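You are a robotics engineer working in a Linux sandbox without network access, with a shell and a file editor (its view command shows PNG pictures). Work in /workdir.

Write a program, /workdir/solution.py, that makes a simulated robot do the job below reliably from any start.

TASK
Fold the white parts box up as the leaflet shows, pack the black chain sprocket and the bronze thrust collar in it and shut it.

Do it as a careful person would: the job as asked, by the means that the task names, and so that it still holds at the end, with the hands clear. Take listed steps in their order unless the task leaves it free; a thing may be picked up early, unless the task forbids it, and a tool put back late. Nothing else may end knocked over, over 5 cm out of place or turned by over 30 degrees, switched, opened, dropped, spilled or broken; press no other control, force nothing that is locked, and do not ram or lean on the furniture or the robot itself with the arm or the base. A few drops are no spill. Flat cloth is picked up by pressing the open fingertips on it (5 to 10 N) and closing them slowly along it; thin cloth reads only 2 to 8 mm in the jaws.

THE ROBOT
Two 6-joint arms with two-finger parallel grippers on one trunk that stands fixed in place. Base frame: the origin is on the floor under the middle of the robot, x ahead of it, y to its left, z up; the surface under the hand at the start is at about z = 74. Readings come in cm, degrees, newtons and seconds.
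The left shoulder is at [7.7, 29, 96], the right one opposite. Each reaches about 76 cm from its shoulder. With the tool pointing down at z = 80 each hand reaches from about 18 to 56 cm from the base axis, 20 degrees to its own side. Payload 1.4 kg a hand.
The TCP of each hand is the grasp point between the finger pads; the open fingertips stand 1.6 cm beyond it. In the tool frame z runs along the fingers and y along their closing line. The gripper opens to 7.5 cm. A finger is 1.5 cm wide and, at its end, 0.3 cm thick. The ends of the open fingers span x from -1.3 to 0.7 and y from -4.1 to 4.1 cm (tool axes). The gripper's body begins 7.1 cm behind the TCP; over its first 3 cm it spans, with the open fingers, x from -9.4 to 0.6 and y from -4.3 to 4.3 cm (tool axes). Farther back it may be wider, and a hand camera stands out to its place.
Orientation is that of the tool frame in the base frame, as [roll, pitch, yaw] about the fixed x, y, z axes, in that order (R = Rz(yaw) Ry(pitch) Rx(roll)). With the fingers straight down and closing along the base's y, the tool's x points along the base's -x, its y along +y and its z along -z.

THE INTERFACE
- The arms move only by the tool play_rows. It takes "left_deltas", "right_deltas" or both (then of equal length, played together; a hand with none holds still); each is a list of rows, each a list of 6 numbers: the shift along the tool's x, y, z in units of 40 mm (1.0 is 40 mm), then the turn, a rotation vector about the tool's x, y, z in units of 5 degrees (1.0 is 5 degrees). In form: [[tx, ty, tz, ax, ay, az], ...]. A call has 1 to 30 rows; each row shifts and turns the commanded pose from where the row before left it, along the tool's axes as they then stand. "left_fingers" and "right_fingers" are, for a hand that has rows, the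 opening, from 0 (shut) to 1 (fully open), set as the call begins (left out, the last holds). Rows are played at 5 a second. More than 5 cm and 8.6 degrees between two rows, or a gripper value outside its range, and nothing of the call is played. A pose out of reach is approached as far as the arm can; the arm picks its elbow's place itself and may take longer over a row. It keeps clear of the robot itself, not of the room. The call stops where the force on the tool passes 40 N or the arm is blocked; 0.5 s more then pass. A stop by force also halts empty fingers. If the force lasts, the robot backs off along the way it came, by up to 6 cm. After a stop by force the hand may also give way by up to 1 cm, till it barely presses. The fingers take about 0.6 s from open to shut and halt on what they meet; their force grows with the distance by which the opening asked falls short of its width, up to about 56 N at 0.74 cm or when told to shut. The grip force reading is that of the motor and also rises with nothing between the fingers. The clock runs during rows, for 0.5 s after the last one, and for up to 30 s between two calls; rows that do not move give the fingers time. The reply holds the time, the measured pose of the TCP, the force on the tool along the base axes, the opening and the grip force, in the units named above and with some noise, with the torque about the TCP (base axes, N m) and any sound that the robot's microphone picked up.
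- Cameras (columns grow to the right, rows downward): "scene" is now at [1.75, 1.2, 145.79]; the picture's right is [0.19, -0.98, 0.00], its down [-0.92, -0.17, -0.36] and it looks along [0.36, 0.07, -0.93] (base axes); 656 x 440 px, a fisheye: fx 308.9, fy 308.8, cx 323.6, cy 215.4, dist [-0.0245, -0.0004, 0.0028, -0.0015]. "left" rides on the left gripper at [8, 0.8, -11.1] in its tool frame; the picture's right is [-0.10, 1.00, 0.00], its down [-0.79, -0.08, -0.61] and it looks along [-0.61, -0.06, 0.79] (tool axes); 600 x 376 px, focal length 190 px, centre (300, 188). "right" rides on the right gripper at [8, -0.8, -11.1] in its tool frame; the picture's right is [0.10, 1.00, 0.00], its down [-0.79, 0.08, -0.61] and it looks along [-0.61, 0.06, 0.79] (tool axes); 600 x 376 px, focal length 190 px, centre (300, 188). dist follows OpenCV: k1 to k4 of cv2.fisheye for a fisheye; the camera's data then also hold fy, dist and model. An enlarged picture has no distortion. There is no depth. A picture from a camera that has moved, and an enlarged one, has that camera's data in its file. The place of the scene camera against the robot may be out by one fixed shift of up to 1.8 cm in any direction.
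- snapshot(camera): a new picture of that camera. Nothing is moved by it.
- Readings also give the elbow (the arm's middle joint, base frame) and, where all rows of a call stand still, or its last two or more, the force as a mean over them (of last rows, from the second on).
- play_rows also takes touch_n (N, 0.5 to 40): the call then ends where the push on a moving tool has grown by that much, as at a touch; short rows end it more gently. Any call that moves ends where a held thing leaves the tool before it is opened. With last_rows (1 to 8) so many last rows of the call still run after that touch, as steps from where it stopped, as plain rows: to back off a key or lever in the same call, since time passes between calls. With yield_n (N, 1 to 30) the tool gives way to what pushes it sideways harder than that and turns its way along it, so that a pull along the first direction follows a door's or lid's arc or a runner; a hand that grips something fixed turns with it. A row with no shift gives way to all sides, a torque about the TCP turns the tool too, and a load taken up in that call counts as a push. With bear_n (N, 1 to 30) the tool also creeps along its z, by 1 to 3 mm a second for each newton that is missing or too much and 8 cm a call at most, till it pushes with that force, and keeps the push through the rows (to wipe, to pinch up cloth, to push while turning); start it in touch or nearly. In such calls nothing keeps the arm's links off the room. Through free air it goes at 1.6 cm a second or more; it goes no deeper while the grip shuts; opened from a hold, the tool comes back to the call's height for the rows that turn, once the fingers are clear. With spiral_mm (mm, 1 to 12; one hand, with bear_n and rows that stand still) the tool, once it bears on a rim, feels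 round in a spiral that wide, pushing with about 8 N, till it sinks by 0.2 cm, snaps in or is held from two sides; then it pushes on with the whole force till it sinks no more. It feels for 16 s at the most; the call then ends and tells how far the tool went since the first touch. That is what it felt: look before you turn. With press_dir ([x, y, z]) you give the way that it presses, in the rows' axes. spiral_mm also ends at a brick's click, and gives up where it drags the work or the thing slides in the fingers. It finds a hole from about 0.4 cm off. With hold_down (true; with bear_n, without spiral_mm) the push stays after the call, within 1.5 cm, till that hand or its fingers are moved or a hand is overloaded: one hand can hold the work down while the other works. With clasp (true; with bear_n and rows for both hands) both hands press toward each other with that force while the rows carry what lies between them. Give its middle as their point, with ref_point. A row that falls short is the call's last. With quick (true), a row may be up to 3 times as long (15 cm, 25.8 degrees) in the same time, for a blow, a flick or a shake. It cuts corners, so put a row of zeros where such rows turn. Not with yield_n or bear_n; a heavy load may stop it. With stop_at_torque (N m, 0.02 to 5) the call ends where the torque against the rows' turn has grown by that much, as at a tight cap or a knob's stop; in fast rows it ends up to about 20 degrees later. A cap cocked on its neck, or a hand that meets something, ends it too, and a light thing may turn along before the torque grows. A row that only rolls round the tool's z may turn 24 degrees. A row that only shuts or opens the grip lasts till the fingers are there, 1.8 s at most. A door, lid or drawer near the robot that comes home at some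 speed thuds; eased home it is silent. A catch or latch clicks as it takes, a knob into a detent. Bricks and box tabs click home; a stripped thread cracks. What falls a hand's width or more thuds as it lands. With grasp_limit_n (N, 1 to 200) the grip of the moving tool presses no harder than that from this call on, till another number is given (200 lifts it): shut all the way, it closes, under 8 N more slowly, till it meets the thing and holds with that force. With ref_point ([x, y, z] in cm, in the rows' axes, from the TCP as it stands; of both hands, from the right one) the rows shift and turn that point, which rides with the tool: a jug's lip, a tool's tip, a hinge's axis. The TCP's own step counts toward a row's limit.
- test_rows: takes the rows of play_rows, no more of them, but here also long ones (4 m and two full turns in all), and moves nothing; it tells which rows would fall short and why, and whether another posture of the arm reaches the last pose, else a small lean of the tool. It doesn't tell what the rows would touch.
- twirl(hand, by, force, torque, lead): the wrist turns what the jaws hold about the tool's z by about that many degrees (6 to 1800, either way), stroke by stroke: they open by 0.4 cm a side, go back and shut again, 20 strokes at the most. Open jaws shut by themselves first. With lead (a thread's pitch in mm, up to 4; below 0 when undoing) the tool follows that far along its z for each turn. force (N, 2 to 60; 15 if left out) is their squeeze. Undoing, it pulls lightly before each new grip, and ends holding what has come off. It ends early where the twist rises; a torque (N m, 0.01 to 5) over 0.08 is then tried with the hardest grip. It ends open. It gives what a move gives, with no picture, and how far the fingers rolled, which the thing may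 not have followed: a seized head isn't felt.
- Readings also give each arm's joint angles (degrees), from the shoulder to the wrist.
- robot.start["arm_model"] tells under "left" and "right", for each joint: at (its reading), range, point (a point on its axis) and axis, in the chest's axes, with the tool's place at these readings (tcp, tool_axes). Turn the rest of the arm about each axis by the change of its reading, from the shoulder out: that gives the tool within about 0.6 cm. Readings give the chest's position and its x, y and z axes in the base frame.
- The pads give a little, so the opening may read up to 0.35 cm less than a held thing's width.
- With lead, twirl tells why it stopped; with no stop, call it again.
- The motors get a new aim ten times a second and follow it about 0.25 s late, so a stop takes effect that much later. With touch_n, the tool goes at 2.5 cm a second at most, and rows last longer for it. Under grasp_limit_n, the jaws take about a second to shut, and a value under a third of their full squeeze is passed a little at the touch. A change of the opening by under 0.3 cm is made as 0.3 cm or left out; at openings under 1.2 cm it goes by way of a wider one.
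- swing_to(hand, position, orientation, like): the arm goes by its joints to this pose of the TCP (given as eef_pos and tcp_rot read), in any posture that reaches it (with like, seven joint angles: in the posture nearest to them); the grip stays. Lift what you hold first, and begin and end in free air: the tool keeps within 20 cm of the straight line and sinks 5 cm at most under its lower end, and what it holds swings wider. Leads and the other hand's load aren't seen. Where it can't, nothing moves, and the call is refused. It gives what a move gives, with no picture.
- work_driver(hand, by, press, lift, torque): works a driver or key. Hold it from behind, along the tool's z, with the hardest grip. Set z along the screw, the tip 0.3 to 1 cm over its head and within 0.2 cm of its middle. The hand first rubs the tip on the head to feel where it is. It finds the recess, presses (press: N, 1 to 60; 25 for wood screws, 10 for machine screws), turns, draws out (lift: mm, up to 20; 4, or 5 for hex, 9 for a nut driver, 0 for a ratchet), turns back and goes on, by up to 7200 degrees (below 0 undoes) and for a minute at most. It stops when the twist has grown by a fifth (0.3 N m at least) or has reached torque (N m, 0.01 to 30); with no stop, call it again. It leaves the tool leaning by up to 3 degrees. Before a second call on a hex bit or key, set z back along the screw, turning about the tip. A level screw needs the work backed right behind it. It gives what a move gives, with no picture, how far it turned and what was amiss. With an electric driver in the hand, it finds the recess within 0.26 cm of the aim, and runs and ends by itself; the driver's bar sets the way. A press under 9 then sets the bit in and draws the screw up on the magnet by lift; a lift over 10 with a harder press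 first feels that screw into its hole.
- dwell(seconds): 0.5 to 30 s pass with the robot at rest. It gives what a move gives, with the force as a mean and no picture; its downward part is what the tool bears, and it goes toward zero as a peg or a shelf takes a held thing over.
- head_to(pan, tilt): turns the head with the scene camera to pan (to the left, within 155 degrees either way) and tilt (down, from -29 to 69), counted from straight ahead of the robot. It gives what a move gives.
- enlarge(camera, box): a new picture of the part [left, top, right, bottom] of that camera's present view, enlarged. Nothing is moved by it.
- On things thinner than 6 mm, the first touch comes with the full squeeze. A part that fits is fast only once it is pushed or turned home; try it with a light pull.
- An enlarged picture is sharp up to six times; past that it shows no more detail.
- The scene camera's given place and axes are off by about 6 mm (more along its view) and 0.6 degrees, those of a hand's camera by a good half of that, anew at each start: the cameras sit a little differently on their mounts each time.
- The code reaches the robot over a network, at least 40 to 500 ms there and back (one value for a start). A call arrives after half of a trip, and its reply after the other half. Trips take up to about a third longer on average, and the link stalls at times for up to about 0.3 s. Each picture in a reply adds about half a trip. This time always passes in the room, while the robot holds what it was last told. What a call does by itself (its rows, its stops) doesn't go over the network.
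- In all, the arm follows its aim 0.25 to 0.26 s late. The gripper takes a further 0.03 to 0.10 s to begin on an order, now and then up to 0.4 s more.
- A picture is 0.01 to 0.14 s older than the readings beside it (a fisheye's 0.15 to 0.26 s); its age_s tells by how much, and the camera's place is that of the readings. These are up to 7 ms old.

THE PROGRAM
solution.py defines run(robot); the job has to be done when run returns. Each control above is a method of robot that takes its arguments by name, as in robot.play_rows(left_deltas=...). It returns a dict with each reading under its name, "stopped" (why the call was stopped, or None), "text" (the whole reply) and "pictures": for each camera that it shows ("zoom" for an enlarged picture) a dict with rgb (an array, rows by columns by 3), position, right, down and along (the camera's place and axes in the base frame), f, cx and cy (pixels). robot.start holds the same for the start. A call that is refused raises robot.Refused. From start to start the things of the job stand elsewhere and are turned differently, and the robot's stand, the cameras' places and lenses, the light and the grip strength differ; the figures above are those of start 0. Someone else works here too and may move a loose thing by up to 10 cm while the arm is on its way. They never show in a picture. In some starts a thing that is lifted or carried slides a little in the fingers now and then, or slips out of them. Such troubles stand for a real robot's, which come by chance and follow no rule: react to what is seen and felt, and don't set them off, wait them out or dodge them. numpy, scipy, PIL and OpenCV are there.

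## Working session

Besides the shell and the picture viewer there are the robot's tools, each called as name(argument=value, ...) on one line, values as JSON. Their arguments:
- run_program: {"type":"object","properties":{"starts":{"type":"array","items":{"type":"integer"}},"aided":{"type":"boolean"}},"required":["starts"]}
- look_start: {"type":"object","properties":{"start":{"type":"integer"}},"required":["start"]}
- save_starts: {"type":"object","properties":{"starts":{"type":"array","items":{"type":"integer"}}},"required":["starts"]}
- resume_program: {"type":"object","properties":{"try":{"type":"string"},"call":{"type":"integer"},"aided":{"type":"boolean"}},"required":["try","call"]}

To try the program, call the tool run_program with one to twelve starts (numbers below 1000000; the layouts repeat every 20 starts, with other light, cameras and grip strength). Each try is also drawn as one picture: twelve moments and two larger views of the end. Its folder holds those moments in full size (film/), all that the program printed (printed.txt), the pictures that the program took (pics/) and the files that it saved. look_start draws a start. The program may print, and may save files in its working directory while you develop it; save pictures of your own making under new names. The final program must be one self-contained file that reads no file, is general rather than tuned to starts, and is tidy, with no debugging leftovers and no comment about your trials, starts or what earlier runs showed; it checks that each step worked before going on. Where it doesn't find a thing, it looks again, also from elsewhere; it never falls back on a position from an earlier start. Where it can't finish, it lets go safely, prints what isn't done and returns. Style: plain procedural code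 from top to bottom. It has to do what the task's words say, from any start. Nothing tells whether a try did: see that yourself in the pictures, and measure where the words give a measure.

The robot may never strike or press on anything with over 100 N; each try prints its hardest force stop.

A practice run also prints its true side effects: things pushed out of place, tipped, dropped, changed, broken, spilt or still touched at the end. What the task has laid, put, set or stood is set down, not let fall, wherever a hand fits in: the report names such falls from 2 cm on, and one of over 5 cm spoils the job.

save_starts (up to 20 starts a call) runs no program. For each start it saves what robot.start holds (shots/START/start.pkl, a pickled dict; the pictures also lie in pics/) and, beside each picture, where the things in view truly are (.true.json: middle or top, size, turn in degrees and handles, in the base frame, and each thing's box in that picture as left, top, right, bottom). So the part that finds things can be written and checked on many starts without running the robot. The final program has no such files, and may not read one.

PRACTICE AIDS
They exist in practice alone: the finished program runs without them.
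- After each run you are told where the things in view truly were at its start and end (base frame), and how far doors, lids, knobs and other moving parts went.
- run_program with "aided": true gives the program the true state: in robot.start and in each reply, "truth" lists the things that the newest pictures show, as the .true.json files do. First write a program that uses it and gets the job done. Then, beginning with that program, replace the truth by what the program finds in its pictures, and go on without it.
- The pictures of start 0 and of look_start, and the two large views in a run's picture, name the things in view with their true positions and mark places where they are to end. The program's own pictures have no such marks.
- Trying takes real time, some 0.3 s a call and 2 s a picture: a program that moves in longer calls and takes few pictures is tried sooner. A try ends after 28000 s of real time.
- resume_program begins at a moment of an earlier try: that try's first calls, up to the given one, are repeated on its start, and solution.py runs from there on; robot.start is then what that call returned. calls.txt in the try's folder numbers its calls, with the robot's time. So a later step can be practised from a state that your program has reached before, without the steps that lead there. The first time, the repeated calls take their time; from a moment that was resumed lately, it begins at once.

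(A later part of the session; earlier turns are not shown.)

```bash
cd /workdir && cat src/c_motion.py src/e_plan.py
```

```text
# ---------------------------------------------------------------- moving the arms

LAG_UP = np.radians([0.42, 1.12, 0.85, 1.25, 1.1, 0.9])  # how far friction makes the joints trail
LAG_DOWN = np.radians([0.45, 1.45, 1.05, 1.3, 1.1, 1.0])
BACKLASH = np.array([0.42, 0.08, 0.04, 0.03, 0.13, 0.07])  # the links trail by this share of it again
STIFFNESS = np.array([70, 80, 80, 10, 10, 10]) * 100.0  # N cm per radian
DOWN = np.diag([-1.0, 1, -1])
TIP = np.array([0.05, 0, 1.6])  # between the fingertips, in the tool frame


def other(arm):
    return S.arms[HANDS[arm.hand == "left"]]


def read(reply):
    """Takes in the readings of a reply."""
    for hand, arm in S.arms.items():
        R = Rotation.from_euler("xyz", reply[hand + "_tcp_rot"], degrees=True).as_matrix()
        arm.q = inverse(arm, np.array(reply[hand + "_eef_pos"]), R)
        arm.opening, arm.felt = reply[hand + "_opening"], np.array(reply[hand + "_force"])
        if reply["stopped"]:
            arm.sent, arm.adrift = arm.q, True
    return reply


def to_room(points, R):
    """Poses in the box frame as poses in the room."""
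    turn = spin(2, S.x[2])
    return np.array(points, float) @ turn.T + [S.x[0], S.x[1], TABLE], turn @ R


def to_box(point, R):
    turn = spin(2, S.x[2])
    return (point - [S.x[0], S.x[1], TABLE]) @ turn, turn.T @ R


def aims_for(arm, points, R, at=TIP):
    """The joint readings at which the tool's point `at` truly is at these poses in the room."""
    q = inverse(arm, points - R @ at, R)
    return q - S.x[MOUNT[arm.hand]][:6] - sag(arm, q)


def pose_at(arm, aim, at=TIP):
    _, _, p, R = forward(arm, link_angles(arm, aim, 0, S.x))
    return p + R @ at, R


def where(arm, at=TIP):
    """Where a point of the tool is now, in the box frame."""
    _, _, p, R = forward(arm, link_angles(arm, arm.q, arm.sent - arm.q, S.x))
    return (p + R @ at - [S.x[0], S.x[1], TABLE]) @ spin(2, S.x[2])


def straight(start, poses, speed, turn_speed):
    """A pose for each row along straight lines from start through these poses."""
    points, turns = [], []
    for (p0, R0), (p1, R1) in zip([start] + poses, poses):
        turn = rotvec(R0.T @ R1)
        count = int(max(norm(p1 - p0) / speed, np.degrees(norm(turn)) / turn_speed) * 5) + 1
        shares = np.arange(1, count + 1)[:, None] / count
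        points.append(p0 + (p1 - p0) * shares)
        turns.append(R0 @ matrix(turn * shares))
    return np.concatenate(points), np.concatenate(turns)


def play(arm, aims, opening=None, force=None, at=TIP, **options):
    """Runs the joints through these aims, leading them by their lag and by the force to be given."""
    if slack(arm, np.array(aims)).min() < -2:
        raise Failed(f"a pose is out of the {arm.hand} arm's reach")
    start_force = arm.force
    arm.force = start_force if force is None else spin(2, S.x[2]) @ force
    rows, (_, _, p0, R0) = [], forward(arm, arm.sent)
    for k, aim in enumerate(aims):
        points, axes, p, R = forward(arm, aim)
        push = start_force + (arm.force - start_force) * (k + 1) / len(aims)
        give = np.cross(axes, p + R @ at - points) @ push / STIFFNESS
        arm.lag = np.clip(arm.lag + 12 * (aim - arm.aim), -LAG_DOWN, LAG_UP)
        arm.aim, arm.sent = aim, np.clip(aim + arm.lag * (1 + BACKLASH) + give, *arm.limits.T)
        for p1, R1 in zip(*straight((p0, R0), [forward(arm, arm.sent)[2:]], 24, 42)):
            rows.append(np.r_[(p1 - p0) @ R0 / 4, np.degrees(rotvec(R0.T @ R1)) / 5].tolist())
            p0, R0 = p1, R1
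    if opening is not None:
        options = {arm.hand + "_fingers": float(np.clip(opening / OPEN, 0, 1)), "grasp_limit_n": 200, **options}
    for k in range(0, len(rows), 30):
        reply = read(S.robot.play_rows(**{arm.hand + "_deltas": rows[k:k + 30]}, **options))
        S.heard += reply["text"]
        if reply["stopped"] or "out of reach" in reply["text"]:
            arm.sent = arm.q
            arrived = norm(pose_at(arm, arm.q)[0] - pose_at(arm, arm.aim)[0]) < 1.6
            if arrived and "blocked" in str(reply["stopped"]) and norm(start_force) + norm(arm.force) > 3:
                return  # a pressing hand counts as blocked
            arm.aim, arm.force = arm.q, np.zeros(3)
            raise Failed(f"the {arm.hand} hand stopped short: {reply['stopped'] or 'out of reach'}")


def move(arm, poses, at=TIP, speed=8, turn_speed=30, rows=0, **options):
    """Takes the tool's point `at` through poses of the box frame, in at least so many rows."""
    way = straight(pose_at(arm, arm.aim, at), [to_room(*pose) for pose in poses], speed, turn_speed)
    aims = list(aims_for(arm, *way, at))
    play(arm, aims + aims[-1:] * max(1, int(rows) - len(aims)), at=at, **options)


def swing(arm, aim):
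    """Goes there by the robot's own means, which also sets the commanded pose anew."""
    _, _, p, R = forward(arm, aim)
    try:
        read(S.robot.swing_to(hand=arm.hand, position=p.tolist(), like=np.insert(np.degrees(aim), 2, 0).tolist(),
                              orientation=Rotation.from_matrix(R).as_euler("xyz", degrees=True).tolist()))
    except S.robot.Refused as refusal:
        raise Failed(f"the {arm.hand} arm finds no way: {refusal}") from refusal
    arm.sent, arm.aim, arm.force, arm.adrift = aim, arm.q, np.zeros(3), False
    arm.lag = np.clip(aim - arm.q, -LAG_DOWN, LAG_UP)


def glide(arm, aim, **options):
    """Goes there through free air, all joints turning evenly; the arm draws back where something is in its way."""
    distance = norm(forward(arm, aim)[2] - forward(arm, arm.aim)[2])
    shares = np.linspace(0, 1, int(max(distance / 4, np.degrees(abs(aim - arm.aim).max()) / 7)) + 2)[1:, None]
    bows = np.arange(4)[:, None, None] * np.sin(np.pi * shares) * np.radians([0, -9, 6, 1, 0, 0])
    paths = arm.aim + (aim - arm.aim) * shares + bows
    centres, radii = balls(arm, paths, OPEN)
    ease = np.minimum((room_gap(centres) - radii).min(2), slack(arm, paths))
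    path = paths[np.argmax(np.minimum(ease, 2).sum(1) - 0.3 * np.arange(4))]
    play(arm, list(path) + [aim], force=np.zeros(3), **options)


def pointing(heading, lean=0, towards=0):
    """The tool pointing down, its camera towards heading, its top leaning that way (degrees)."""
    axis = spin(2, np.radians(towards))[:, 1]
    return matrix(axis * np.radians(lean)) @ spin(2, np.radians(heading + 180)) @ DOWN


def rise(arm, height):
    """Lifts the fingertips straight up to that height over the table, if they are lower."""
    point, R = pose_at(arm, arm.aim)
    if point[2] < TABLE + height - 0.5:
        aims = aims_for(arm, *straight((point, R), [(np.r_[point[:2], TABLE + height], R)], 12, 30))
        play(arm, list(np.clip(aims, *(arm.limits + [0.03, -0.03]).T)), force=np.zeros(3))


def parked(arm, wrist):
    """The joints with the hand out of the way at its own side, the last one at this angle."""
    return np.r_[inverse(arm, np.array([27, -38 * arm.sign, 99.0]), DOWN)[:5], wrist]


def park(arm):
    if norm(parked(arm, arm.aim[5]) - arm.aim) > 0.1:
        rise(arm, S.safe_height)
        glide(arm, parked(arm, arm.aim[5]))


def travel(arm, point, R, opening, alone=True):
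    """Takes a hand over the box's walls to a pose above them."""
    goal = aims_for(arm, *to_room(point, R))
    if alone:
        park(other(arm))
    elif abs(goal[5] - arm.aim[5]) > 0.5:
        glide(arm, parked(arm, goal[5]))
    if norm(pose_at(arm, goal)[0] - pose_at(arm, arm.aim)[0]) > 7 or norm(goal - arm.aim) > 0.5:
        rise(arm, S.safe_height)
    glide(arm, goal, opening=opening)
    if arm.adrift:
        swing(arm, goal)


def touch_down(arm, pose, force, **options):
    """Comes down gently on this pose and presses with that force."""
    move(arm, [(pose[0] + [0, 0, 1], pose[1])], **options)
    move(arm, [pose], speed=1.5, force=[0, 0, -force], rows=6)


# ---------------------------------------------------------------- placing the box within the arms' reach

def room_gap(points):
    """Distance from the robot's own base plate, from the leaflet and from the higher bench at the table's end."""
    x, y, z = np.moveaxis(points, -1, 0)
    plate = np.stack([x - 17, z - 86.5], -1)
    plate = norm(np.maximum(plate, 0)) + np.minimum(plate.max(-1), 0)
    along, behind, up = np.moveaxis((points - S.leaflet.foot) @ S.leaflet.axes, -1, 0)
    leaflet = np.max([-behind, abs(along) - S.leaflet.half_width, up - 32], 0) - 0.7
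    return np.min([plate, leaflet, np.max([S.table_edge + 26 - x, y - S.table_end - 3, z - 100], 0)], 0)


def parts_gap(points):
    """Distance from the parts that lie on the table."""
    gaps = [norm(points - [*place, TABLE]) - 2.8 for place in S.parts]
    return np.min(gaps + [np.full(points.shape[:-1], 99)], 0)


def blank_rims(boxes):
    """Points along the blank's edges with the box in each of these places."""
    turns, shifts = panel_frames(np.r_[0, 0, 0, S.x[3:]])[:2]
    rim = (np.einsum("nij,nj->ni", turns[EDGE_PANEL], EDGE) + shifts[EDGE_PANEL])[::8]
    return (spin(2, boxes[:, None, 2]) @ rim[..., None])[..., 0] + np.c_[boxes[:, :2], 0 * boxes[:, 0]][:, None]


def margins(way, boxes):
    """How easily (1 is enough) the arms take a way's poses with the box in each of these places."""
    turn, shift = spin(2, boxes[:, None, 2]), np.c_[boxes[:, :2], np.full(len(boxes), TABLE)][:, None]
    aims = []
    for arm, poses, _ in way.poses:
        points, R = map(np.array, zip(*poses))
        aims.append(aims_for(arm, (turn @ points[..., None])[..., 0] + shift, turn @ R))
    margin = np.min([slack(arm, q).min(1) / 4 for (arm, _, _), q in zip(way.poses, aims)], 0)
    for group in np.array_split(np.nonzero(margin > 0)[0], len(boxes) // 100 + 1):
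        if not len(group):
            continue
        bodies = [balls(arm, q[group], opening) for (arm, _, opening), q in zip(way.poses, aims)]
        gaps = [(np.minimum(room_gap(centres), parts_gap(centres)) - radii).min((1, 2)) for centres, radii in bodies]
        if len(bodies) == 2:
            (a, radii), (b, _) = bodies
            gaps.append((norm(a[:, :, :, None] - b[:, :, None]) - radii[:, None] - radii).min((1, 2, 3)) - 4.5)
        margin[group] = np.minimum(margin[group], np.min(gaps, 0))
    return margin


def blank_margins(boxes):
    """How well (1 is enough) the blank lies on the table and clear of other things in these places."""
    points = blank_rims(boxes)
    height = points[..., 2] - TABLE
    under_plate = np.where(height < 4, 5, 1) * (points[..., 0] < 25)
    gaps = np.minimum(room_gap(points + under_plate[..., None] * [1, 0, 0]), parts_gap(points) - 1.2 - 0.9 * height)
    spine = spin(2, boxes[:, None, 2])[..., :2, :2] @ np.array(mirrored([(6, -14), (6, 24)]))[..., None]
    on_table = spine[..., 0] + boxes[:, None, :2] - [S.table_edge, S.table_end]
    return np.minimum(gaps.min(1), on_table.min((1, 2)))


SLIP = 0.2  # how much farther pressing fingertips go than the blank under them


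def walls_up():
    return [s for s in (-1, 1) if angle(("side", s)) > 60]


def ways_to_shift():
    """Holds for moving the box: on a side wall or, while there is none, on its floor."""
    holds = [(np.array([s * 8, 0, 3.2]), pointing(heading)) for s in walls_up() for heading in (90, 270)]
    holds = holds or [(np.array([0, 0, 0.3]), pointing(heading)) for heading in (0, 90, 180, 270)]
    return [SimpleNamespace(arm=arm, hold=(point, R), ready=(np.r_[point[:2], 9], R),
                            poses=[(arm, [(point, R), (np.r_[point[:2], 9], R)], 6)])
            for arm in S.arms.values() for point, R in holds]


def drag(way, goal):
    """Slides the flat blank there under the open fingertips."""
    shift, press = np.r_[goal[:2] - S.x[:2], 0], 9
    touch_down(way.arm, way.hold, press)
    way.arm.force = 0.6 * press * shift / max(norm(shift), 3) - [0, 0, press]
    S.x[POSE] += (1 + SLIP) * shift
    move(way.arm, [way.hold])
    move(way.arm, [way.hold], force=[0, 0, -press], rows=2)
    move(way.arm, [(way.hold[0] + [0, 0, 0.3], way.hold[1])], force=[0, 0, 0], rows=2)
    S.x[POSE] -= SLIP * shift
    forget(POSE, [2.2, 2.2, 0.1])


def carry(way, goal):
    """Slides and turns the box there by a side wall."""
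    move(way.arm, [way.hold], opening=5)
    move(way.arm, [way.hold], opening=0, rows=4, grasp_limit_n=45)
    if way.arm.opening > 1:
        raise Failed("the side wall isn't in the fingers")
    S.x[POSE] = goal
    move(way.arm, [way.hold], turn_speed=20)
    move(way.arm, [way.hold], opening=4, rows=2)
    forget(POSE, [1.2, 1.2, 0.07])


def station(ways):
    """The best of these ways to do a step, after moving the box to where there is a good one."""
    for moves in range(6):
        here = S.x[None, POSE]
        ease = [margins(way, here)[0] for way in ways]
        if min(max(ease), blank_margins(here)[0] + 1.5) > (1, 0.7, 0.5)[min(moves, 2)] or angle("back") > 40:
            return ways[np.argmax(ease)]
        yaws = S.x[2] + np.radians(np.arange(-48, 49, 8) if walls_up() else 0)
        boxes = np.stack(np.meshgrid(np.arange(26, 47, 1.5), np.arange(-12, 36, 3.0), yaws), -1).reshape(-1, 3)
        boxes = boxes[(blank_margins(boxes) > 0.7) & (blank_margins((boxes + here) / 2) > min(0, *blank_margins(here)))]
        holds = ways_to_shift()
        ends = boxes + (0 if walls_up() else SLIP) * (boxes - here)
        reach = np.array([np.minimum(margins(hold, ends), margins(hold, here)) for hold in holds])
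        suited = reach.max(0) > 0.7
        score = 100 * suited - 0.025 * norm(boxes[:, :2] - here[:, :2]) - abs(boxes[:, 2] - here[:, 2])
        for step, weight in zip([ways] + S.next_steps, (1, 0.5, 0.5, 0.5, 0.5)):
            ease = np.max([margins(way, boxes[suited]) for way in step], 0)
            score[suited] += weight * np.clip(ease, -10 * (step is ways), 2.5)
            suited[suited] = ease > 1.5
        hold = holds[reach[:, score.argmax()].argmax()]
        travel(hold.arm, *hold.ready, OPEN)
        look(hold.arm)
        (carry if walls_up() else drag)(hold, boxes[score.argmax()])
        move(hold.arm, [hold.ready])
        look(hold.arm)
    raise Failed("the box can't be brought within reach")


def arrive(ways):
    """The way to do a step, with its hand over its place and the box seen from there."""
    for _ in range(3):
        last = S.way if S.doubt and any(way is S.way for way in ways) else None
        S.way = way = last or station(ways)
        travel(way.arm, *way.ready, OPEN)
        look(way.arm)
        if margins(way, S.x[None, POSE])[0] > 0.45 or angle("back") > 40:
            return way
    raise Failed("the box doesn't stay within reach")
```

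```bash
cd /workdir && cat dev/dbg0.py dev/dbg1.py; cat src/m_steps.py src/n_main.py src/z_run.py; (python3 ck.py 49:14:7; cat tmp/run_r2.py) | ./b.sh; wc solution.py
```

```text
import pickle, time, json
np.set_printoptions(precision=2, suppress=True, linewidth=200)
def overlay(view,x,good=None,k=2):
    e=edges_in_view(view,x); im=cv2.resize(view.rgb[:,:,::-1],None,fx=k,fy=k,interpolation=cv2.INTER_CUBIC)
    for i in np.where(e.seen)[0]:
        cv2.circle(im,tuple(((e.pixels[i]+0.5)*k*4-2).round().astype(int).tolist()),5,(0,200,0) if good is None or good[i] else (0,0,255),-1,shift=2)
    return im
import sys, base64, zlib
LOG=[]; CALLS=[0]
class Counting:
    def __init__(s,r): s.r=r; s.Refused=r.Refused; s.start=r.start
    def __getattr__(s,n):
        def f(**k):
            CALLS[0]+=1; r=getattr(s.r,n)(**k)
            if 'truth' in r: S.truth={t['name']:t for t in r['truth']}
            return r
        return f
_read=read
def read(reply):
    for l in reply['text'].split('\n'):
        if not l.startswith(('left_','right_','chest','head','time_s','left joints','right joints','stops so far')): trace('  >>',l[:200])
    S.time=reply['time_s']; S.grip={h:reply[h+'_gripper_force'] for h in HANDS}
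    if 'out of reach' in reply['text']: trace('SHORT ROW')
    return _read(reply)
TN={'front':'front wall','top':'wall top','inner':'inner wall','back':'back wall','lid':'lid','flap':'lid flap'}
for s,a in ((-1,'left'),(1,'right')):
    TN['side',s]=a+' side'; TN['wing',s]=a+' lid wing'; TN['ear',s,-1]=a+' front ear'; TN['ear',s,1]=a+' back ear'
def short(n): return n if isinstance(n,str) else n[0][0]+''.join('-+'[k>0] for k in n[1:])
def true_x():
    x=S.x.copy(); T=getattr(S,'truth',{}); b=T.get('white parts box')
    for n,t in TN.items():
        if 'white parts box '+t in T: x[SLOT[n]]=np.radians(T['white parts box '+t]['now'])
    if b: x[:3]=b['centre'][0],b['centre'][1],np.radians(b['yaw'])
    else:
        _,_,ax,pv=panel_frames(np.r_[0,0,0,x[3:]])
        for n in ('back','front','lid','inner','flap'):
            t=T.get('white parts box '+TN[n])
            if t:
                k=NAMES.index(n); x[2]=np.arctan2(t['axis'][1],t['axis'][0])-np.arctan2(ax[k][1],ax[k][0]); x[:2]=t['pivot'][:2]-(spin(2,x[2])@pv[k])[:2]; break
    if x[SLOT['front']]<0.8 and 'white parts box wall top' in T and 'white parts box inner wall' in T: x[SLOT['inner']]+=x[SLOT['top']]; x[SLOT['top']]=0
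    x[2]=S.x[2]+(x[2]-S.x[2]+np.pi)%(2*np.pi)-np.pi
    return x
def state():
    T=getattr(S,'truth',{}); b=T.get('white parts box')
    return ' '.join(f"{short(n)}={T['white parts box '+t]['now']:.0f}" for n,t in TN.items() if 'white parts box '+t in T and abs(T['white parts box '+t]['now'])>1.5)+(f" B{b['centre']},{b['yaw']:.0f},{b['tilt']}" if b else '')
TRACE=open('trace.txt','w')
def trace(*a): print(*a,file=TRACE,flush=True)
def say(tag,out=False):
    trace('==',f'{S.time:.0f} #{CALLS[0]}',tag,state())
    if out: print(f'{S.time:.0f} #{CALLS[0]}',tag,state())
def savelog(): pickle.dump((S.arms,LOG,S.table_edge),open('log.pkl','wb'))
_play=play
def play(arm,aims,**k):
    try: r=None; _play(arm,aims,**k); r=True
    except Failed as e: r=False; err=e
    f=sys._getframe(1)
    while f.f_code.co_name in('move','glide','<listcomp>'): f=f.f_back
    at=k.get('at',TIP); aim=(pose_at(arm,arm.aim,at)[0]-[S.x[0],S.x[1],TABLE])@spin(2,S.x[2])
    trace(f'#{CALLS[0]} {f.f_code.co_name}:{f.f_lineno-f.f_code.co_firstlineno}',arm.hand[0],aim.round(1),'d',(where(arm,at)-aim).round(1),'F',(arm.felt@spin(2,S.x[2])).round(),f'op {arm.opening:.2f} g {S.grip[arm.hand]:.0f}','' if r else 'STOP',state())
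    if not r: raise err
_see=see
def see(view,creases,roughly=False):
    x0,c0=S.x.copy(),S.cov.copy(); t=time.time(); ok=_see(view,creases,roughly); xt=true_x(); d=S.x-xt; LOG.append((view,x0.copy(),c0.copy(),creases,xt,roughly))
    wrong={short(n):round(float(np.degrees(d[SLOT[n]])),1) for n in NAMES[1:] if abs(d[SLOT[n]])>0.035}
    msg=f"  look {len(LOG)-1} #{CALLS[0]} {view.name[0]} ok={ok} {S.good.sum() if ok else 0}/{S.share if ok else 0:.2f} dpose {d[:2].round(1)} {np.degrees(d[2]):.1f} {wrong} {time.time()-t:.1f}s "+state(); trace(msg)
    if AIDED and (not ok and S.cov[0,0]>2.2 or ok and  (norm(d[:2])>3 or abs(d[2])>0.08 or abs(np.delete(d,[SLOT['top'],SLOT['inner']])[3:15]).max()>0.15)):
        trace('VISION RESET'); S.x,S.cov=x0,c0; S.x[:17]=xt[:17]; S.x[:2]+=getattr(S,'off',0); S.x[PLAY]=0; forget(POSE,[.3,.3,.02]); forget(CREASES,.02); forget(PLAY,0.003)
        S.x,S.cov,_,S.good=fit(view,S.x,S.x,S.cov,(8,5,3,2)); S.share=0; return True
    if ok: S.off=d[:2]
    return ok
AIDED=True; RETRY=False; SCENE_TAGS=(); SCENES=[]
def keep_scene():
    v=overview(10,62); SCENES.append((v,S.x.copy(),S.cov.copy(),true_x(),list(S.parts),S.table_edge,S.table_end,S.leaflet)); pickle.dump((S.arms,SCENES),open('scenes.pkl','wb'))
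_print=print
def print(*a,**k):
    _print(*a,**k)
    if 'file' not in k: _print('PRINT',f'#{CALLS[0]}',*a,file=TRACE,flush=True)
def wrap(name):
    f=globals()[name]
    def g(*a,**k):
        r=f(*a,**k); say(name+' '+' '.join(short(x.name) + ' '+x.arm.hand[0] if hasattr(x,'name') and hasattr(x,'arm') else str(np.round(x,1)) for x in a if hasattr(x,'name') or isinstance(x,(int,float,np.ndarray)))); return r
    globals()[name]=g
for n in 'drag carry prise bend press_over fold_ear roll_front let_go pack lift_lid swing_lid tuck_flap press_home shut_lid'.split():
    if n in globals(): wrap(n)
def zoom(cen=(0,0,3),size=110):
    if not hasattr(S,'scene'): S.scene=make_view('scene',S.robot.snapshot(camera='scene')['pictures']['scene'])
    q=project(S.scene,S.scene.p,S.scene.R,to_room(cen,np.eye(3))[0])
    S.robot.enlarge(camera='scene',box=[int(q[0]-size/2),int(q[1]-size/2),int(q[0]+size/2),int(q[1]+size/2)])
def checkpoint(tag):
    keep={k:v for k,v in vars(S).items() if k not in('robot','scene','seen','way','heard','next_steps')}
    pickle.dump((keep,CALLS[0]),open(f'ck_{tag}.pkl','wb')); say('CHECKPOINT '+tag); savelog()
def restore(robot,blob):
    keep,CALLS[0]=pickle.loads(zlib.decompress(base64.b64decode(blob))); vars(S).update(keep); S.robot=Counting(robot); S.way=None; S.heard=''; S.next_steps=[]; read(robot.start)
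    for a in S.arms.values(): a.loaded=False
    S.parts=[getattr(p,'place',p) for p in S.parts if not getattr(p,'packed',False)]
def begin(robot):
    global T0; T0=time.time()
    try:
        get_ready(Counting(robot))
        for arm in S.arms.values(): attempt(calibrate,arm)
        P=[S.truth[k]['centre'][:2] for k in ('black chain sprocket','bronze thrust collar') if k in getattr(S,'truth',{})]
        trace('room',S.table_edge,S.table_end,S.leaflet.foot,S.leaflet.half_width,S.leaflet.axes[:,0],S.parts,P)
        for h in HANDS: trace("mount",S.x[MOUNT[h]][6:9],np.degrees(S.x[MOUNT[h]][9:]),np.degrees(S.x[MOUNT[h]][:6]))
        attempt(put_aside); trace('parts',S.parts); checkpoint('0')
    finally: savelog()
def resync(robot, blob, call):
    restore(robot, blob); CALLS[0] = call; S.next_steps=[]
    read(robot.start)
    for arm in S.arms.values():
        p, R = forward(arm, arm.q)[2:]
        swing(arm, inverse(arm, p + [0, 0, 1], R))
    S.robot.snapshot(camera='scene'); read(S.robot.dwell(seconds=0.5)); S.x[:17] = true_x()[:17]
def do_steps(first=0,last=99):
    steps=list_steps()
    try:
        for k,(_,do,ways,*goal) in enumerate(steps):
            if first<=k<last:
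                S.next_steps=[step[2] for step in steps[k+1:] if step[2]]
                if RETRY: attempt(do,ways,*goal)
                else: do(ways,*goal)
                S.next_steps=[]
                if k+1 in SCENE_TAGS: keep_scene()
                checkpoint(str(k+1))
    finally: savelog()

def finish(body):
    try: body()
    except Failed as e: print('FAILED',e)
    with suppress(Failed): let_go(); keep_scene()
    say('end',True); print('real',round(time.time()-T0))
T0=time.time()


# ---------------------------------------------------------------- the job

def list_steps():
    """Each step's name, its function, the ways to do it and the angles for its flap."""
    far = 1 if np.cos(S.x[2]) > 0 else -1
    steps = [("creasing the inner wall", fold_flap, ways_to_fold("inner", low_only=True), 15)]
    steps += [("raising a side wall", fold_flap, ways_to_fold(("side", s)), 74) for s in (far, -far)]
    steps += [("turning an ear in", fold_ear, ways_to_turn(("ear", s, t), on_blank(*hold)))
              for t, hold in ((-1, (20, 10)), (1, (-10.5, -30))) for s in (-far, far)]
    steps += [("rolling the front wall", roll_front, ways_to_roll())]
    steps += [("folding a wing", fold_flap, ways_to_fold(("wing", s)), 89) for s in (far, -far)]
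    # The flap is left springy: by pressing on the front wall it keeps the lid shut.
    steps += [("folding the lid's flap", fold_flap, ways_to_fold("flap"), 50, 108)]
    steps += [("checking the back ears", mend_ears, [])]
    return steps + [("packing the parts", pack, ways_to_pack()), ("shutting the lid", shut_lid, ways_to_shut())]


def let_go():
    """Eases both hands off whatever they touch and parks them."""
    for arm in sorted(S.arms.values(), key=lambda arm: arm.force[2], reverse=True):
        if arm.loaded and arm.opening > 2:
            point, R = pose_at(arm, arm.aim)
            with suppress(Failed):
                move(arm, [to_box(np.r_[point[:2], TABLE + HUB_GRIP], R)], touch_n=8)
        arm.loaded, (point, R) = False, pose_at(arm, arm.aim)
        if point[2] < TABLE + S.safe_height - 0.5:
            with suppress(Failed):
                move(arm, [to_box(point, R)], opening=arm.opening + 2.5, force=[0, 0, 0], rows=3)
                move(arm, [to_box(point - R[:, 2] * min(4, TABLE + S.safe_height - point[2]), R)])
            with suppress(Failed):
                rise(arm, S.safe_height + 1)
        with suppress(Failed):
            park(arm)
        swing(arm, parked(arm, 0))


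def attempt(step, *arguments):
    """Does a step; where it goes wrong, lets go, finds everything anew and tries again."""
    for tries_left in (3, 2, 1, 0):
        try:
            return step(*arguments)
        except Failed as trouble:
            if not tries_left:
                raise
            print(f"{trouble}; trying again")
            let_go()
            with suppress(Failed):
                find_box(12, 30)
            find_parts(len(S.parts))


def run(robot):
    to_do = ["folding the box", "packing the parts", "shutting the lid"]
    try:
        get_ready(robot)
        for arm in S.arms.values():
            attempt(calibrate, arm)
        attempt(put_aside)
        steps = list_steps()
        for k, (_, step, *arguments) in enumerate(steps):
            to_do = [name for name, *_ in steps[k:]]
            S.next_steps = [ways for _, _, ways, *_ in steps[k + 1:] if ways]
            attempt(step, *arguments)
        print("The box is folded, packed and shut.")
    except (Failed, robot.Refused) as trouble:
        print(f"Stopped, because {trouble}. Not done: {', '.join(to_do)}.")
    with suppress(Failed, robot.Refused):
        let_go()
  1817  11221 115578 solution.pycall 236 runs/049_start14/ck_7.pkl
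```

resume_program(try="049_start14", call=236, aided=true)

```text
start 14: the program ran to its end; ended at 548 s after 25 calls; force stops 0; side effects: order box front is still touched; order box inner is still touched; order box left back ear is still touched; picture: runs/050_start14/film.png
truly, at the start (base frame, cm): white parts box middle [32.9, 12.2, 74.1], turned -37.0 degrees; black chain sprocket middle [24.3, -14.6, 74.8], turned -173.0 degrees; white parts box inside top [33.0, 12.3, 74.3], turned -37.0 degrees; bronze thrust collar middle [48.2, -5.2, 74.8], turned 149.0 degrees; white parts box back wall middle [39.1, 20.5, 74.1], turned to -0.0 degrees (shut 90.0, open 0.0); white parts box left back ear middle [30.8, 26.7, 74.1], turned to 0.0 degrees (shut 90.0, open 0.0); white parts box lid middle [45.1, 28.4, 74.1], turned to 0.0 degrees (shut 90.0, open 0.0); white parts box right back ear middle [47.3, 14.1, 74.1], turned to 0.0 degrees (shut 90.0, open 0.0); white parts box left side middle [24.5, 18.5, 74.1], turned to -0.0 degrees (shut 90.0, open 0.0); white parts box left lid wing middle [37.9, 34.3, 74.1], turned to 0.0 degrees (shut 90.0, open 0.0); white parts box right front ear middle [34.9, -2.3, 74.1], turned to -0.0 degrees (shut 90.0, open 0.0); white parts box right side middle [41.2, 5.9, 74.1], turned to -0.0 degrees (shut 90.0, open 0.0); white parts box right lid wing middle [52.7, 23.0, 74.1], turned to 0.0 degrees (shut 90.0, open 0.0); white parts box inner wall middle [22.8, -1.0, 74.1], turned to -0.0 degrees (shut 90.0, open 0.0); white parts box wall top middle [24.7, 1.4, 74.1], turned to -0.0 degrees (shut 90.0, open 0.0); white parts box front wall middle [26.6, 3.9, 74.1], turned to -0.0 degrees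 (shut 90.0, open 0.0)
truly, at the end (base frame, cm): white parts box middle [36.1, 0.5, 74.1], turned -10.0 degrees; black chain sprocket middle [30.2, -32.1, 74.8], turned 137.0 degrees; white parts box inside top [36.1, 0.7, 74.3], turned -10.0 degrees; bronze thrust collar middle [51.1, -24.2, 74.8], turned 122.0 degrees; white parts box inner wall middle [35.2, -4.9, 78.1], turned to 90.2 degrees (shut 90.0, open 0.0); white parts box wall top middle [34.8, -7.0, 79.9], turned to 48.6 degrees (shut 90.0, open 0.0); white parts box front wall middle [34.8, -7.1, 76.9], turned to 88.2 degrees (shut 90.0, open 0.0); white parts box right front ear middle [39.7, -7.6, 77.1], turned to 89.4 degrees (shut 90.0, open 0.0); white parts box left back ear middle [32.7, 8.6, 76.9], turned to 88.3 degrees (shut 90.0, open 0.0); white parts box left front ear middle [30.2, -5.9, 76.9], turned to 89.5 degrees (shut 90.0, open 0.0); white parts box right back ear middle [42.3, 7.1, 77.1], turned to 85.8 degrees (shut 90.0, open 0.0); white parts box back wall middle [37.9, 10.8, 74.2], turned to 0.0 degrees (shut 90.0, open 0.0); white parts box right side middle [43.9, -0.8, 76.9], turned to 85.2 degrees (shut 90.0, open 0.0); white parts box left side middle [28.5, 1.8, 76.9], turned to 89.3 degrees (shut 90.0, open 0.0); white parts box lid middle [39.6, 20.5, 74.2], turned to -0.0 degrees (shut 90.0, open 0.0); white parts box left lid wing middle [30.4, 22.4, 74.2], turned to 0.1 degrees (shut 90.0, open 0.0)
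truly, parts that move: white parts box back wall turns from 90 (shut) to 0 (open) degrees: -0 at the start, -4.1 to 0.4 on the way, 0 at the end; white parts box left back ear turns from 90 (shut) to 0 (open) degrees: 0 at the start, -0.5 to 147.2 on the way, 88.3 at the end; white parts box lid turns from 90 (shut) to 0 (open) degrees: 0 at the start, -0.3 to 3.1 on the way, -0 at the end; white parts box right back ear turns from 90 (shut) to 0 (open) degrees: 0 at the start, 0 to 146.6 on the way, 85.8 at the end; white parts box left side turns from 90 (shut) to 0 (open) degrees: -0 at the start, -0 to 134.3 on the way, 89.3 at the end; white parts box left lid wing turns from 90 (shut) to 0 (open) degrees: 0 at the start, 0 to 0.1 on the way, 0.1 at the end; white parts box right front ear turns from 90 (shut) to 0 (open) degrees: -0 at the start, -0 to 147.2 on the way, 89.4 at the end; white parts box right side turns from 90 (shut) to 0 (open) degrees: -0 at the start, -0 to 131.6 on the way, 85.2 at the end
FAILED the right hand stopped short: stopped in row 2 (right hand): the held thing left the tool; the commanded pose is now the measured one
548 #261 end front=88 top=49 inner=90 s-=89 e--=90 e-+=88 s+=85 e+-=89 e++=86 B[36.1, 0.5, 74.1],-10,0
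```

```bash
cd /workdir && cut -c1-260 runs/050_start14/trace.txt; ls runs/050_start14 runs/050_start14/pics; cat mont.py
```

```text
  >> taken
#237 travel:9 r [ -0. -15.  10.] d [-0.6  0.1  0.3] F [0. 1. 2.] op 7.50 g 0  inner=19 s-=75 e--=85 e-+=86 s+=76 e+-=86 e++=86 B[36.3, 0.5, 74.2],-10,0
  look 0 #238 r ok=True 168/0.71 dpose [-0.1 -0.4] -0.9 {} 0.9s inner=19 s-=75 e--=85 e-+=86 s+=76 e+-=86 e++=86 B[36.3, 0.5, 74.2],-10,0
== 508 #238 CHECKPOINT arrived inner=19 s-=75 e--=85 e-+=86 s+=76 e+-=86 e++=86 B[36.3, 0.5, 74.2],-10,0
#239 travel:6 l [-9.1 32.8 23.6] d [-0.8  0.1 -0.1] F [4. 1. 2.] op 7.46 g 0  inner=19 s-=75 e--=85 e-+=86 s+=76 e+-=86 e++=86 B[36.3, 0.5, 74.2],-10,0
#240 travel:9 l [0.  5.6 9.5] d [-0.8 -0.4 -0.4] F [-1.  1.  2.] op 7.46 g 0  inner=19 s-=75 e--=85 e-+=86 s+=76 e+-=86 e++=86 B[36.3, 0.5, 74.2],-10,0
  look 1 #241 l ok=True 156/0.97 dpose [-0.1 -0.5] -0.9 {} 0.6s inner=19 s-=75 e--=85 e-+=86 s+=76 e+-=86 e++=86 B[36.3, 0.5, 74.2],-10,0
#242 touch_down:2 l [0.  5.6 7.3] d [-0.7 -0.4 -0.2] F [ 0. -0.  2.] op 7.46 g 0  inner=19 s-=75 e--=85 e-+=86 s+=76 e+-=86 e++=86 B[36.3, 0.5, 74.2],-10,0
#243 touch_down:3 l [0.  5.6 6.3] d [-0.3 -0.4 -0.2] F [0. 0. 8.] op 7.42 g 0  inner=19 s-=82 e--=85 e-+=88 s+=77 e+-=86 e++=86 B[36.1, 0.5, 74.1],-10,0
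#246 hold_sides:7 l [0.  5.6 6. ] d [-0.4 -0.3 -0.2] F [ 0.  1. 15.] op 6.65 g 0  inner=19 s-=83 e--=85 e-+=87 s+=78 e+-=86 e++=85 B[36.1, 0.5, 74.1],-10,0
#247 hold_sides:7 l [0.  5.6 5.7] d [-0.4 -0.2 -0.2] F [ 0.  2. 16.] op 5.83 g 0  inner=19 s-=86 e--=85 e-+=86 s+=82 e+-=86 e++=85 B[36.1, 0.5, 74.1],-10,0
#248 hold_sides:7 l [0.  5.6 5.4] d [-0.4 -0.2 -0.2] F [ 0.  2. 16.] op 5.13 g 0  inner=19 s-=89 e--=85 e-+=86 s+=85 e+-=86 e++=84 B[36.1, 0.5, 74.1],-10,0
  look 2 #250 r ok=False 0/0.00 dpose [ 0.1 -0.5] -0.9 {'s-': -14.0, 's+': -8.1, 'e++': 2.0} 1.3s inner=19 s-=89 e--=85 e-+=86 s+=85 e+-=86 e++=84 B[36.1, 0.5, 74.1],-10,0
VISION RESET
== 525 #250 CHECKPOINT held inner=19 s-=89 e--=85 e-+=86 s+=85 e+-=86 e++=84 B[36.1, 0.5, 74.1],-10,0
#251 roll_front:6 r [  1.2 -22.4   5.2] d [-0.1 -0.2 -0.1] F [-4.  1.  2.] op 0.00 g 37  inner=19 s-=89 e--=85 e-+=86 s+=85 e+-=86 e++=84 B[36.1, 0.5, 74.1],-10,0
#252 roll_front:7 r [  1.2 -18.4   0.2] d [-0.4 -0.4 -0. ] F [ 0. -3.  3.] op 0.00 g 37  inner=18 s-=90 e--=85 e-+=87 s+=84 e+-=86 e++=85 B[36.1, 0.5, 74.1],-10,0
#253 roll_front:9 r [ 1.2 -9.2  9.1] d [-0.3 -0.4 -0.2] F [-3. -4.  1.] op 0.00 g 37  front=65 top=8 inner=32 s-=90 e--=88 e-+=87 s+=84 e+-=86 e++=85 B[36.1, 0.5, 74.1],-10,0
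#254 roll_front:11 r [  1.2 -10.2   8.3] d [ 0.1 -0.2  0.1] F [ 0. -0.  3.] op 2.49 g 0  front=68 top=7 inner=30 s-=90 e--=88 e-+=87 s+=84 e+-=86 e++=85 B[36.1, 0.5, 74.1],-10,0
#255 roll_front:11 r [  1.2 -11.1   7.5] d [-0.1 -0.1  0. ] F [-0. -0.  2.] op 4.99 g 0  front=69 top=6 inner=29 s-=90 e--=88 e-+=87 s+=84 e+-=86 e++=85 B[36.1, 0.5, 74.1],-10,0
#256 roll_front:15 r [ 1.2 -7.4  7. ] d [-0.4 -0.5  0. ] F [-4. -4.  2.] op 4.98 g 0  front=90 top=8 inner=31 s-=90 e--=90 e-+=87 s+=84 e+-=90 e++=85 B[36.1, 0.5, 74.1],-10,0
#257 roll_front:15 r [ 1.2 -6.4  5.7] d [-0.4 -0.5  0.1] F [-3. -5.  5.] op 5.58 g 0  front=90 top=19 inner=46 s-=90 e--=90 e-+=88 s+=84 e+-=91 e++=86 B[36.1, 0.5, 74.1],-10,0
#258 roll_front:15 r [ 1.2 -6.3  4.3] d [-0.4 -0.2  0.1] F [-5. -4.  6.] op 5.98 g 1  front=90 top=41 inner=51 s-=90 e--=90 e-+=88 s+=84 e+-=93 e++=86 B[36.1, 0.5, 74.1],-10,0
#259 roll_front:15 r [ 1.2 -6.4  3.4] d [-0.4  0.2  0.3] F [-4. -2.  5.] op 5.71 g 2  front=90 top=56 inner=53 s-=90 e--=90 e-+=88 s+=85 e+-=95 e++=86 B[36.1, 0.5, 74.1],-10,0
#260 roll_front:15 r [ 1.2 -6.5  3. ] d [-0.3  0.7  0.3] F [-3. -2.  4.] op 4.67 g 2  front=90 top=53 inner=68 s-=90 e--=90 e-+=88 s+=85 e+-=93 e++=86 B[36.1, 0.5, 74.1],-10,0
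  >> stopped in row 2 (right hand): the held thing left the tool; the commanded pose is now the measured one
#261 roll_front:15 r [ 0.9 -6.1  3. ] d [0. 0. 0.] F [-0. -1.  1.] op 3.39 g 3 STOP front=88 top=49 inner=90 s-=89 e--=90 e-+=88 s+=85 e+-=89 e++=86 B[36.1, 0.5, 74.1],-10,0
PRINT #261 FAILED the right hand stopped short: stopped in row 2 (right hand): the held thing left the tool; the commanded pose is now the measured one
== 548 #261 end front=88 top=49 inner=90 s-=89 e--=90 e-+=88 s+=85 e+-=89 e++=86 B[36.1, 0.5, 74.1],-10,0
PRINT #261 548 #261 end front=88 top=49 inner=90 s-=89 e--=90 e-+=88 s+=85 e+-=89 e++=86 B[36.1, 0.5, 74.1],-10,0
runs/050_start14:
calls.txt
ck_arrived.pkl
ck_held.pkl
film
film.png
log.pkl
pics
printed.txt
solution.py
trace.txt

runs/050_start14/pics:
279_scene.json
279_scene.png
281_right.json
281_right.png
284_left.json
284_left.png
287_scene.json
287_scene.png
288_zoom.json
288_zoom.png
292_zoom.json
292_zoom.png
293_right.json
293_right.png
import sys,glob,cv2,numpy as np
# usage: mont.py run pattern [first:last] [cols] [width]
d=sorted(glob.glob(f'runs/{int(sys.argv[1]):03d}_*'))[0]; fs=sorted(glob.glob(f'{d}/pics/*{sys.argv[2]}*.png'),key=lambda f:int(f.split('/')[-1].split('_')[0]))
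if len(sys.argv)>3: fs=eval(f'fs[{sys.argv[3]}]') if ':' in sys.argv[3] else [fs[int(i)] for i in sys.argv[3].split(',')]
cols=int(sys.argv[4]) if len(sys.argv)>4 else 3; W=int(sys.argv[5]) if len(sys.argv)>5 else 440
ims=[]
for f in fs:
    im=cv2.imread(f); im=cv2.resize(im,(W,int(W*im.shape[0]/im.shape[1])),interpolation=cv2.INTER_AREA); im=(255*(im/255.)**0.8).astype(np.uint8)
    cv2.putText(im,f.split('/')[-1][:-4],(4,14),0,.5,(0,255,255)); ims.append(im)
rows=[]
for i in range(0,len(ims),cols):
    r=ims[i:i+cols];H=max(x.shape[0] for x in r); r=[cv2.copyMakeBorder(x,0,H-x.shape[0],0,0,0) for x in r]; r+=[r[0]*0]*(cols-len(r)); rows.append(np.hstack(r))
cv2.imwrite('tmp/a.png',np.vstack(rows)); print(len(fs))
```

```bash
cd /workdir && cat src/g_fold.py && cat tmp/sub.py ck.py b.sh
```

```text
# ---------------------------------------------------------------- folding flaps that lie on the table

KEPT = 0.59  # the share of a bend that a crease keeps when it has been held for some seconds
HOLD_ROWS = 22
MOST_LEAN = 42
PINCH_LEAN = -12


def arc(start, end, step=5.5):
    return np.linspace(start, end, int(abs(end - start) / step) + 2)


def expect(name, degrees):
    """Notes about where a crease should now rest, and that the box may have shifted."""
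    S.x[SLOT[name]] = np.radians(degrees)
    loosen(POSE, [0.75, 0.75, 0.03])


def leaning(work, lean):
    """The tool with its fingers closing across the crease and its top leaning inwards."""
    return pointing(work.heading, lean, np.degrees(np.arctan2(-work.out[1], -work.out[0])))


def slope(work, degrees):
    return work.out * np.cos(np.radians(degrees)) + [0, 0, np.sin(np.radians(degrees))]


def pinned(work, inside, lean, opening, up=0):
    """The pose with the inner fingertip on the card, that far inside the crease."""
    point = work.origin - inside * work.out + [0, 0, 2 * HALF_CARD + up]
    return point + slope(work, lean) * opening / 2, leaning(work, lean)


def on_flap(work, radius, degrees):
    """The pose with the fingers along the flap."""
    return work.origin + [0, 0, HALF_CARD] + radius * slope(work, degrees), leaning(work, degrees - 90)


def ways_to_fold(name, low_only=False):
    """Each hand and heading that might work across this flap's crease."""
    _, at, out, outline = PANELS[name]
    ways, out = [], np.array([*out, 0.0])
    for arm in S.arms.values():
        for heading in (90, 270) if out[0] else (0, 180):
            along = [0, 22 * (name[0] == "wing"), 0] + 3.2 * (name == "flap") * pointing(heading)[:, 0]
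            work = SimpleNamespace(arm=arm, name=name, heading=heading, out=out, origin=along + [*at, 0],
                                   length=((np.array(outline) - at) @ out[:2]).max())
            poses = [pinned(work, 1, -7, OPEN), pinned(work, 2, -3, OPEN, 10), pinned(work, 1, MOST_LEAN, 6.5)]
            if not low_only:
                poses += [on_flap(work, r, 90 + PINCH_LEAN) for r in (2, 8)] + [pinned(work, 4.4, 32, 1.5)]
                poses += [on_flap(work, 2.5, 90 + MOST_LEAN), round_edge(work, 22)[0]]
            work.poses, work.ready = [(arm, poses, 6)], poses[1]
            ways.append(work)
    return ways


def pin(work, inside, lean, force):
    """Sets the open fingers across the flap and presses the inner one on the card."""
    move(work.arm, [pinned(work, inside, lean, OPEN, up) for up in (6, 1)], opening=OPEN)
    move(work.arm, [pinned(work, inside, lean, OPEN)], speed=2, force=[0, 0, -force], rows=6)


def prise(work, most):
    """Pins the blank with one fingertip and levers a low flap up with the other, at most to this angle."""
    arm, start = work.arm, angle(work.name)
    reach = work.length * np.cos(np.radians(start))
    inside, lean = OPEN - 0.55 - reach, np.interp(start, [0, 15], [-5, -1])
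    pin(work, inside, lean, 23)
    narrowest = np.cos(np.radians([MOST_LEAN, most - MOST_LEAN])) @ [inside, work.length]
    move(arm, [pinned(work, inside, lean, OPEN - 0.55)], rows=4, opening=narrowest, grasp_limit_n=10)
    gap = max(arm.opening, work.length + 0.5)
    inside = gap - reach
    move(arm, [pinned(work, inside, 4, gap - 0.1)], turn_speed=5)
    poses = [pinned(work, inside, x, gap - x / 60) for x in arc(4, MOST_LEAN)]
    move(arm, poses, force=[0, 0, -19])
    move(arm, poses[-1:], force=[0, 0, -14], rows=HOLD_ROWS)
    move(arm, [pinned(work, inside, 36, OPEN)], opening=OPEN, force=[0, 0, -4], rows=3)
    move(arm, [pinned(work, inside, 15, OPEN, 4)], force=[0, 0, 0])
    expect(work.name, 25)


def round_edge(work, degrees):
    """The pose with the fingers round the edge of a flap at this angle, their opening and their depth."""
    R, edge = leaning(work, PINCH_LEAN), on_flap(work, work.length, degrees)[0]
    depth = np.clip(edge[2] - 1, 1, 2.3)
    gap = depth * np.tan(np.radians(90 + PINCH_LEAN - degrees)) + 0.4
    return (edge + depth * R[:, 2] - slope(work, PINCH_LEAN) * gap / 2, R), gap + 2, depth


def bend(work, top):
    """Pinches a raised flap by its edge and bends it that far. Tells whether the fingers got hold of it."""
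    (tips, R), opening, depth = round_edge(work, angle(work.name))
    arm, radius = work.arm, work.length - depth
    move(arm, [(tips - (depth + 2) * R[:, 2], R), (tips, R)], opening=opening)
    move(arm, [(tips, R)], opening=0, rows=4, grasp_limit_n=20)
    if arm.opening > 1:
        move(arm, [(tips, R)], opening=opening, rows=2)
        move(arm, [(tips - (depth + 2) * R[:, 2], R)])
        return False
    move(arm, [on_flap(work, radius, x) for x in arc(90 + PINCH_LEAN, top)], force=[0, 0, -4], opening=0, grasp_limit_n=45)
    move(arm, [on_flap(work, radius, top)], rows=HOLD_ROWS)
    move(arm, [on_flap(work, radius, x) for x in arc(top, 90 + PINCH_LEAN)], force=[0, 0, 0])
    move(arm, [on_flap(work, radius, 90 + PINCH_LEAN)], opening=4, rows=2)
    move(arm, [on_flap(work, work.length + 1, 90 + PINCH_LEAN)])
    expect(work.name, KEPT * top)
    return True


def press_over(work, top):
    """Pins the blank with one fingertip, closes the other over a standing flap and holds it bent."""
    arm = work.arm
    inside = min(OPEN - 0.8 - work.length * np.cos(np.radians(angle(work.name))), 4.5)
    pin(work, inside, 0, 16)
    for degrees, lean, rows in ((90, 15, 3), (122, 32, 3), (top, 32, 30), (122, 32, 3), (70, 10, 3)):
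        a, b = np.radians([degrees, lean])
        gap = inside * np.cos(b) + work.length * np.cos(a - b)
        if degrees > 90 + lean:
            gap = (inside * np.sin(a) + HALF_CARD * (1 + np.cos(a))) / np.sin(a - b)
        move(arm, [pinned(work, inside, lean, gap)], opening=gap - 0.2, rows=rows, grasp_limit_n=30)
    move(arm, [pinned(work, inside, 10, gap, 0.5), pinned(work, inside, 0, gap, 6)], force=[0, 0, 0])
    expect(work.name, KEPT * top)


def fold_flap(ways, least, most=172):
    """Raises a flap off the table and overbends it, at most so far, until it stays at no less than this angle."""
    name, top, too_low = ways[0].name, None, 38
    for _ in range(12):
        work = arrive(ways)
        start = angle(name)
        if start > least:
            return
        S.doubt = {name: (0, 120)}
        if start < too_low:
            prise(work, most)
        elif start < 56:
            too_low = too_low if bend(work, min(most, 90 + MOST_LEAN)) else 56
        else:
            top = min(top + (least + 5 - start) / KEPT if top else (least + 5) / KEPT, most)
            press_over(work, top)
    raise Failed(f"the {name} won't stay up")
def sub(p,*pairs):
    s=open(p).read()
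    for a,b in zip(pairs[::2],pairs[1::2]):
        assert s.count(a)==1,(p,a,s.count(a)); s=s.replace(a,b)
    open(p,'w').write(s)
def between(p,a,b,new):
    s=open(p).read(); i=s.index(a); j=s.index(b,i) if b else len(s); open(p,'w').write(s[:i]+new+s[j:])
# usage: ck.py RUN:START:tag ...  -> prints BLOBS (time -> blob) for embedding
import sys,glob,zlib,base64,pickle
out={}
for a in sys.argv[1:]:
    r,s,t=a.split(':'); f=glob.glob(f'runs/{int(r):03d}_*start{s}*/**/ck_{t}.pkl',recursive=True)
    f=[x for x in f if f'start{s}/' in x or f'start{s}_' in x][0]; b=open(f,'rb').read(); keep,call=pickle.loads(b)
    out[keep['time']]=base64.b64encode(zlib.compress(b)); print('call',call,f,file=sys.stderr)
print('BLOBS=%r'%out); print("def pick(robot): return BLOBS[min(BLOBS,key=lambda t:abs(t-robot.start['time_s']))]")
#!/bin/bash
# dev build: all parts + debugging aids + stdin
cd /workdir; cat src/[a-y]_*.py dev/dbg0.py dev/dbg1.py - > solution.py
```

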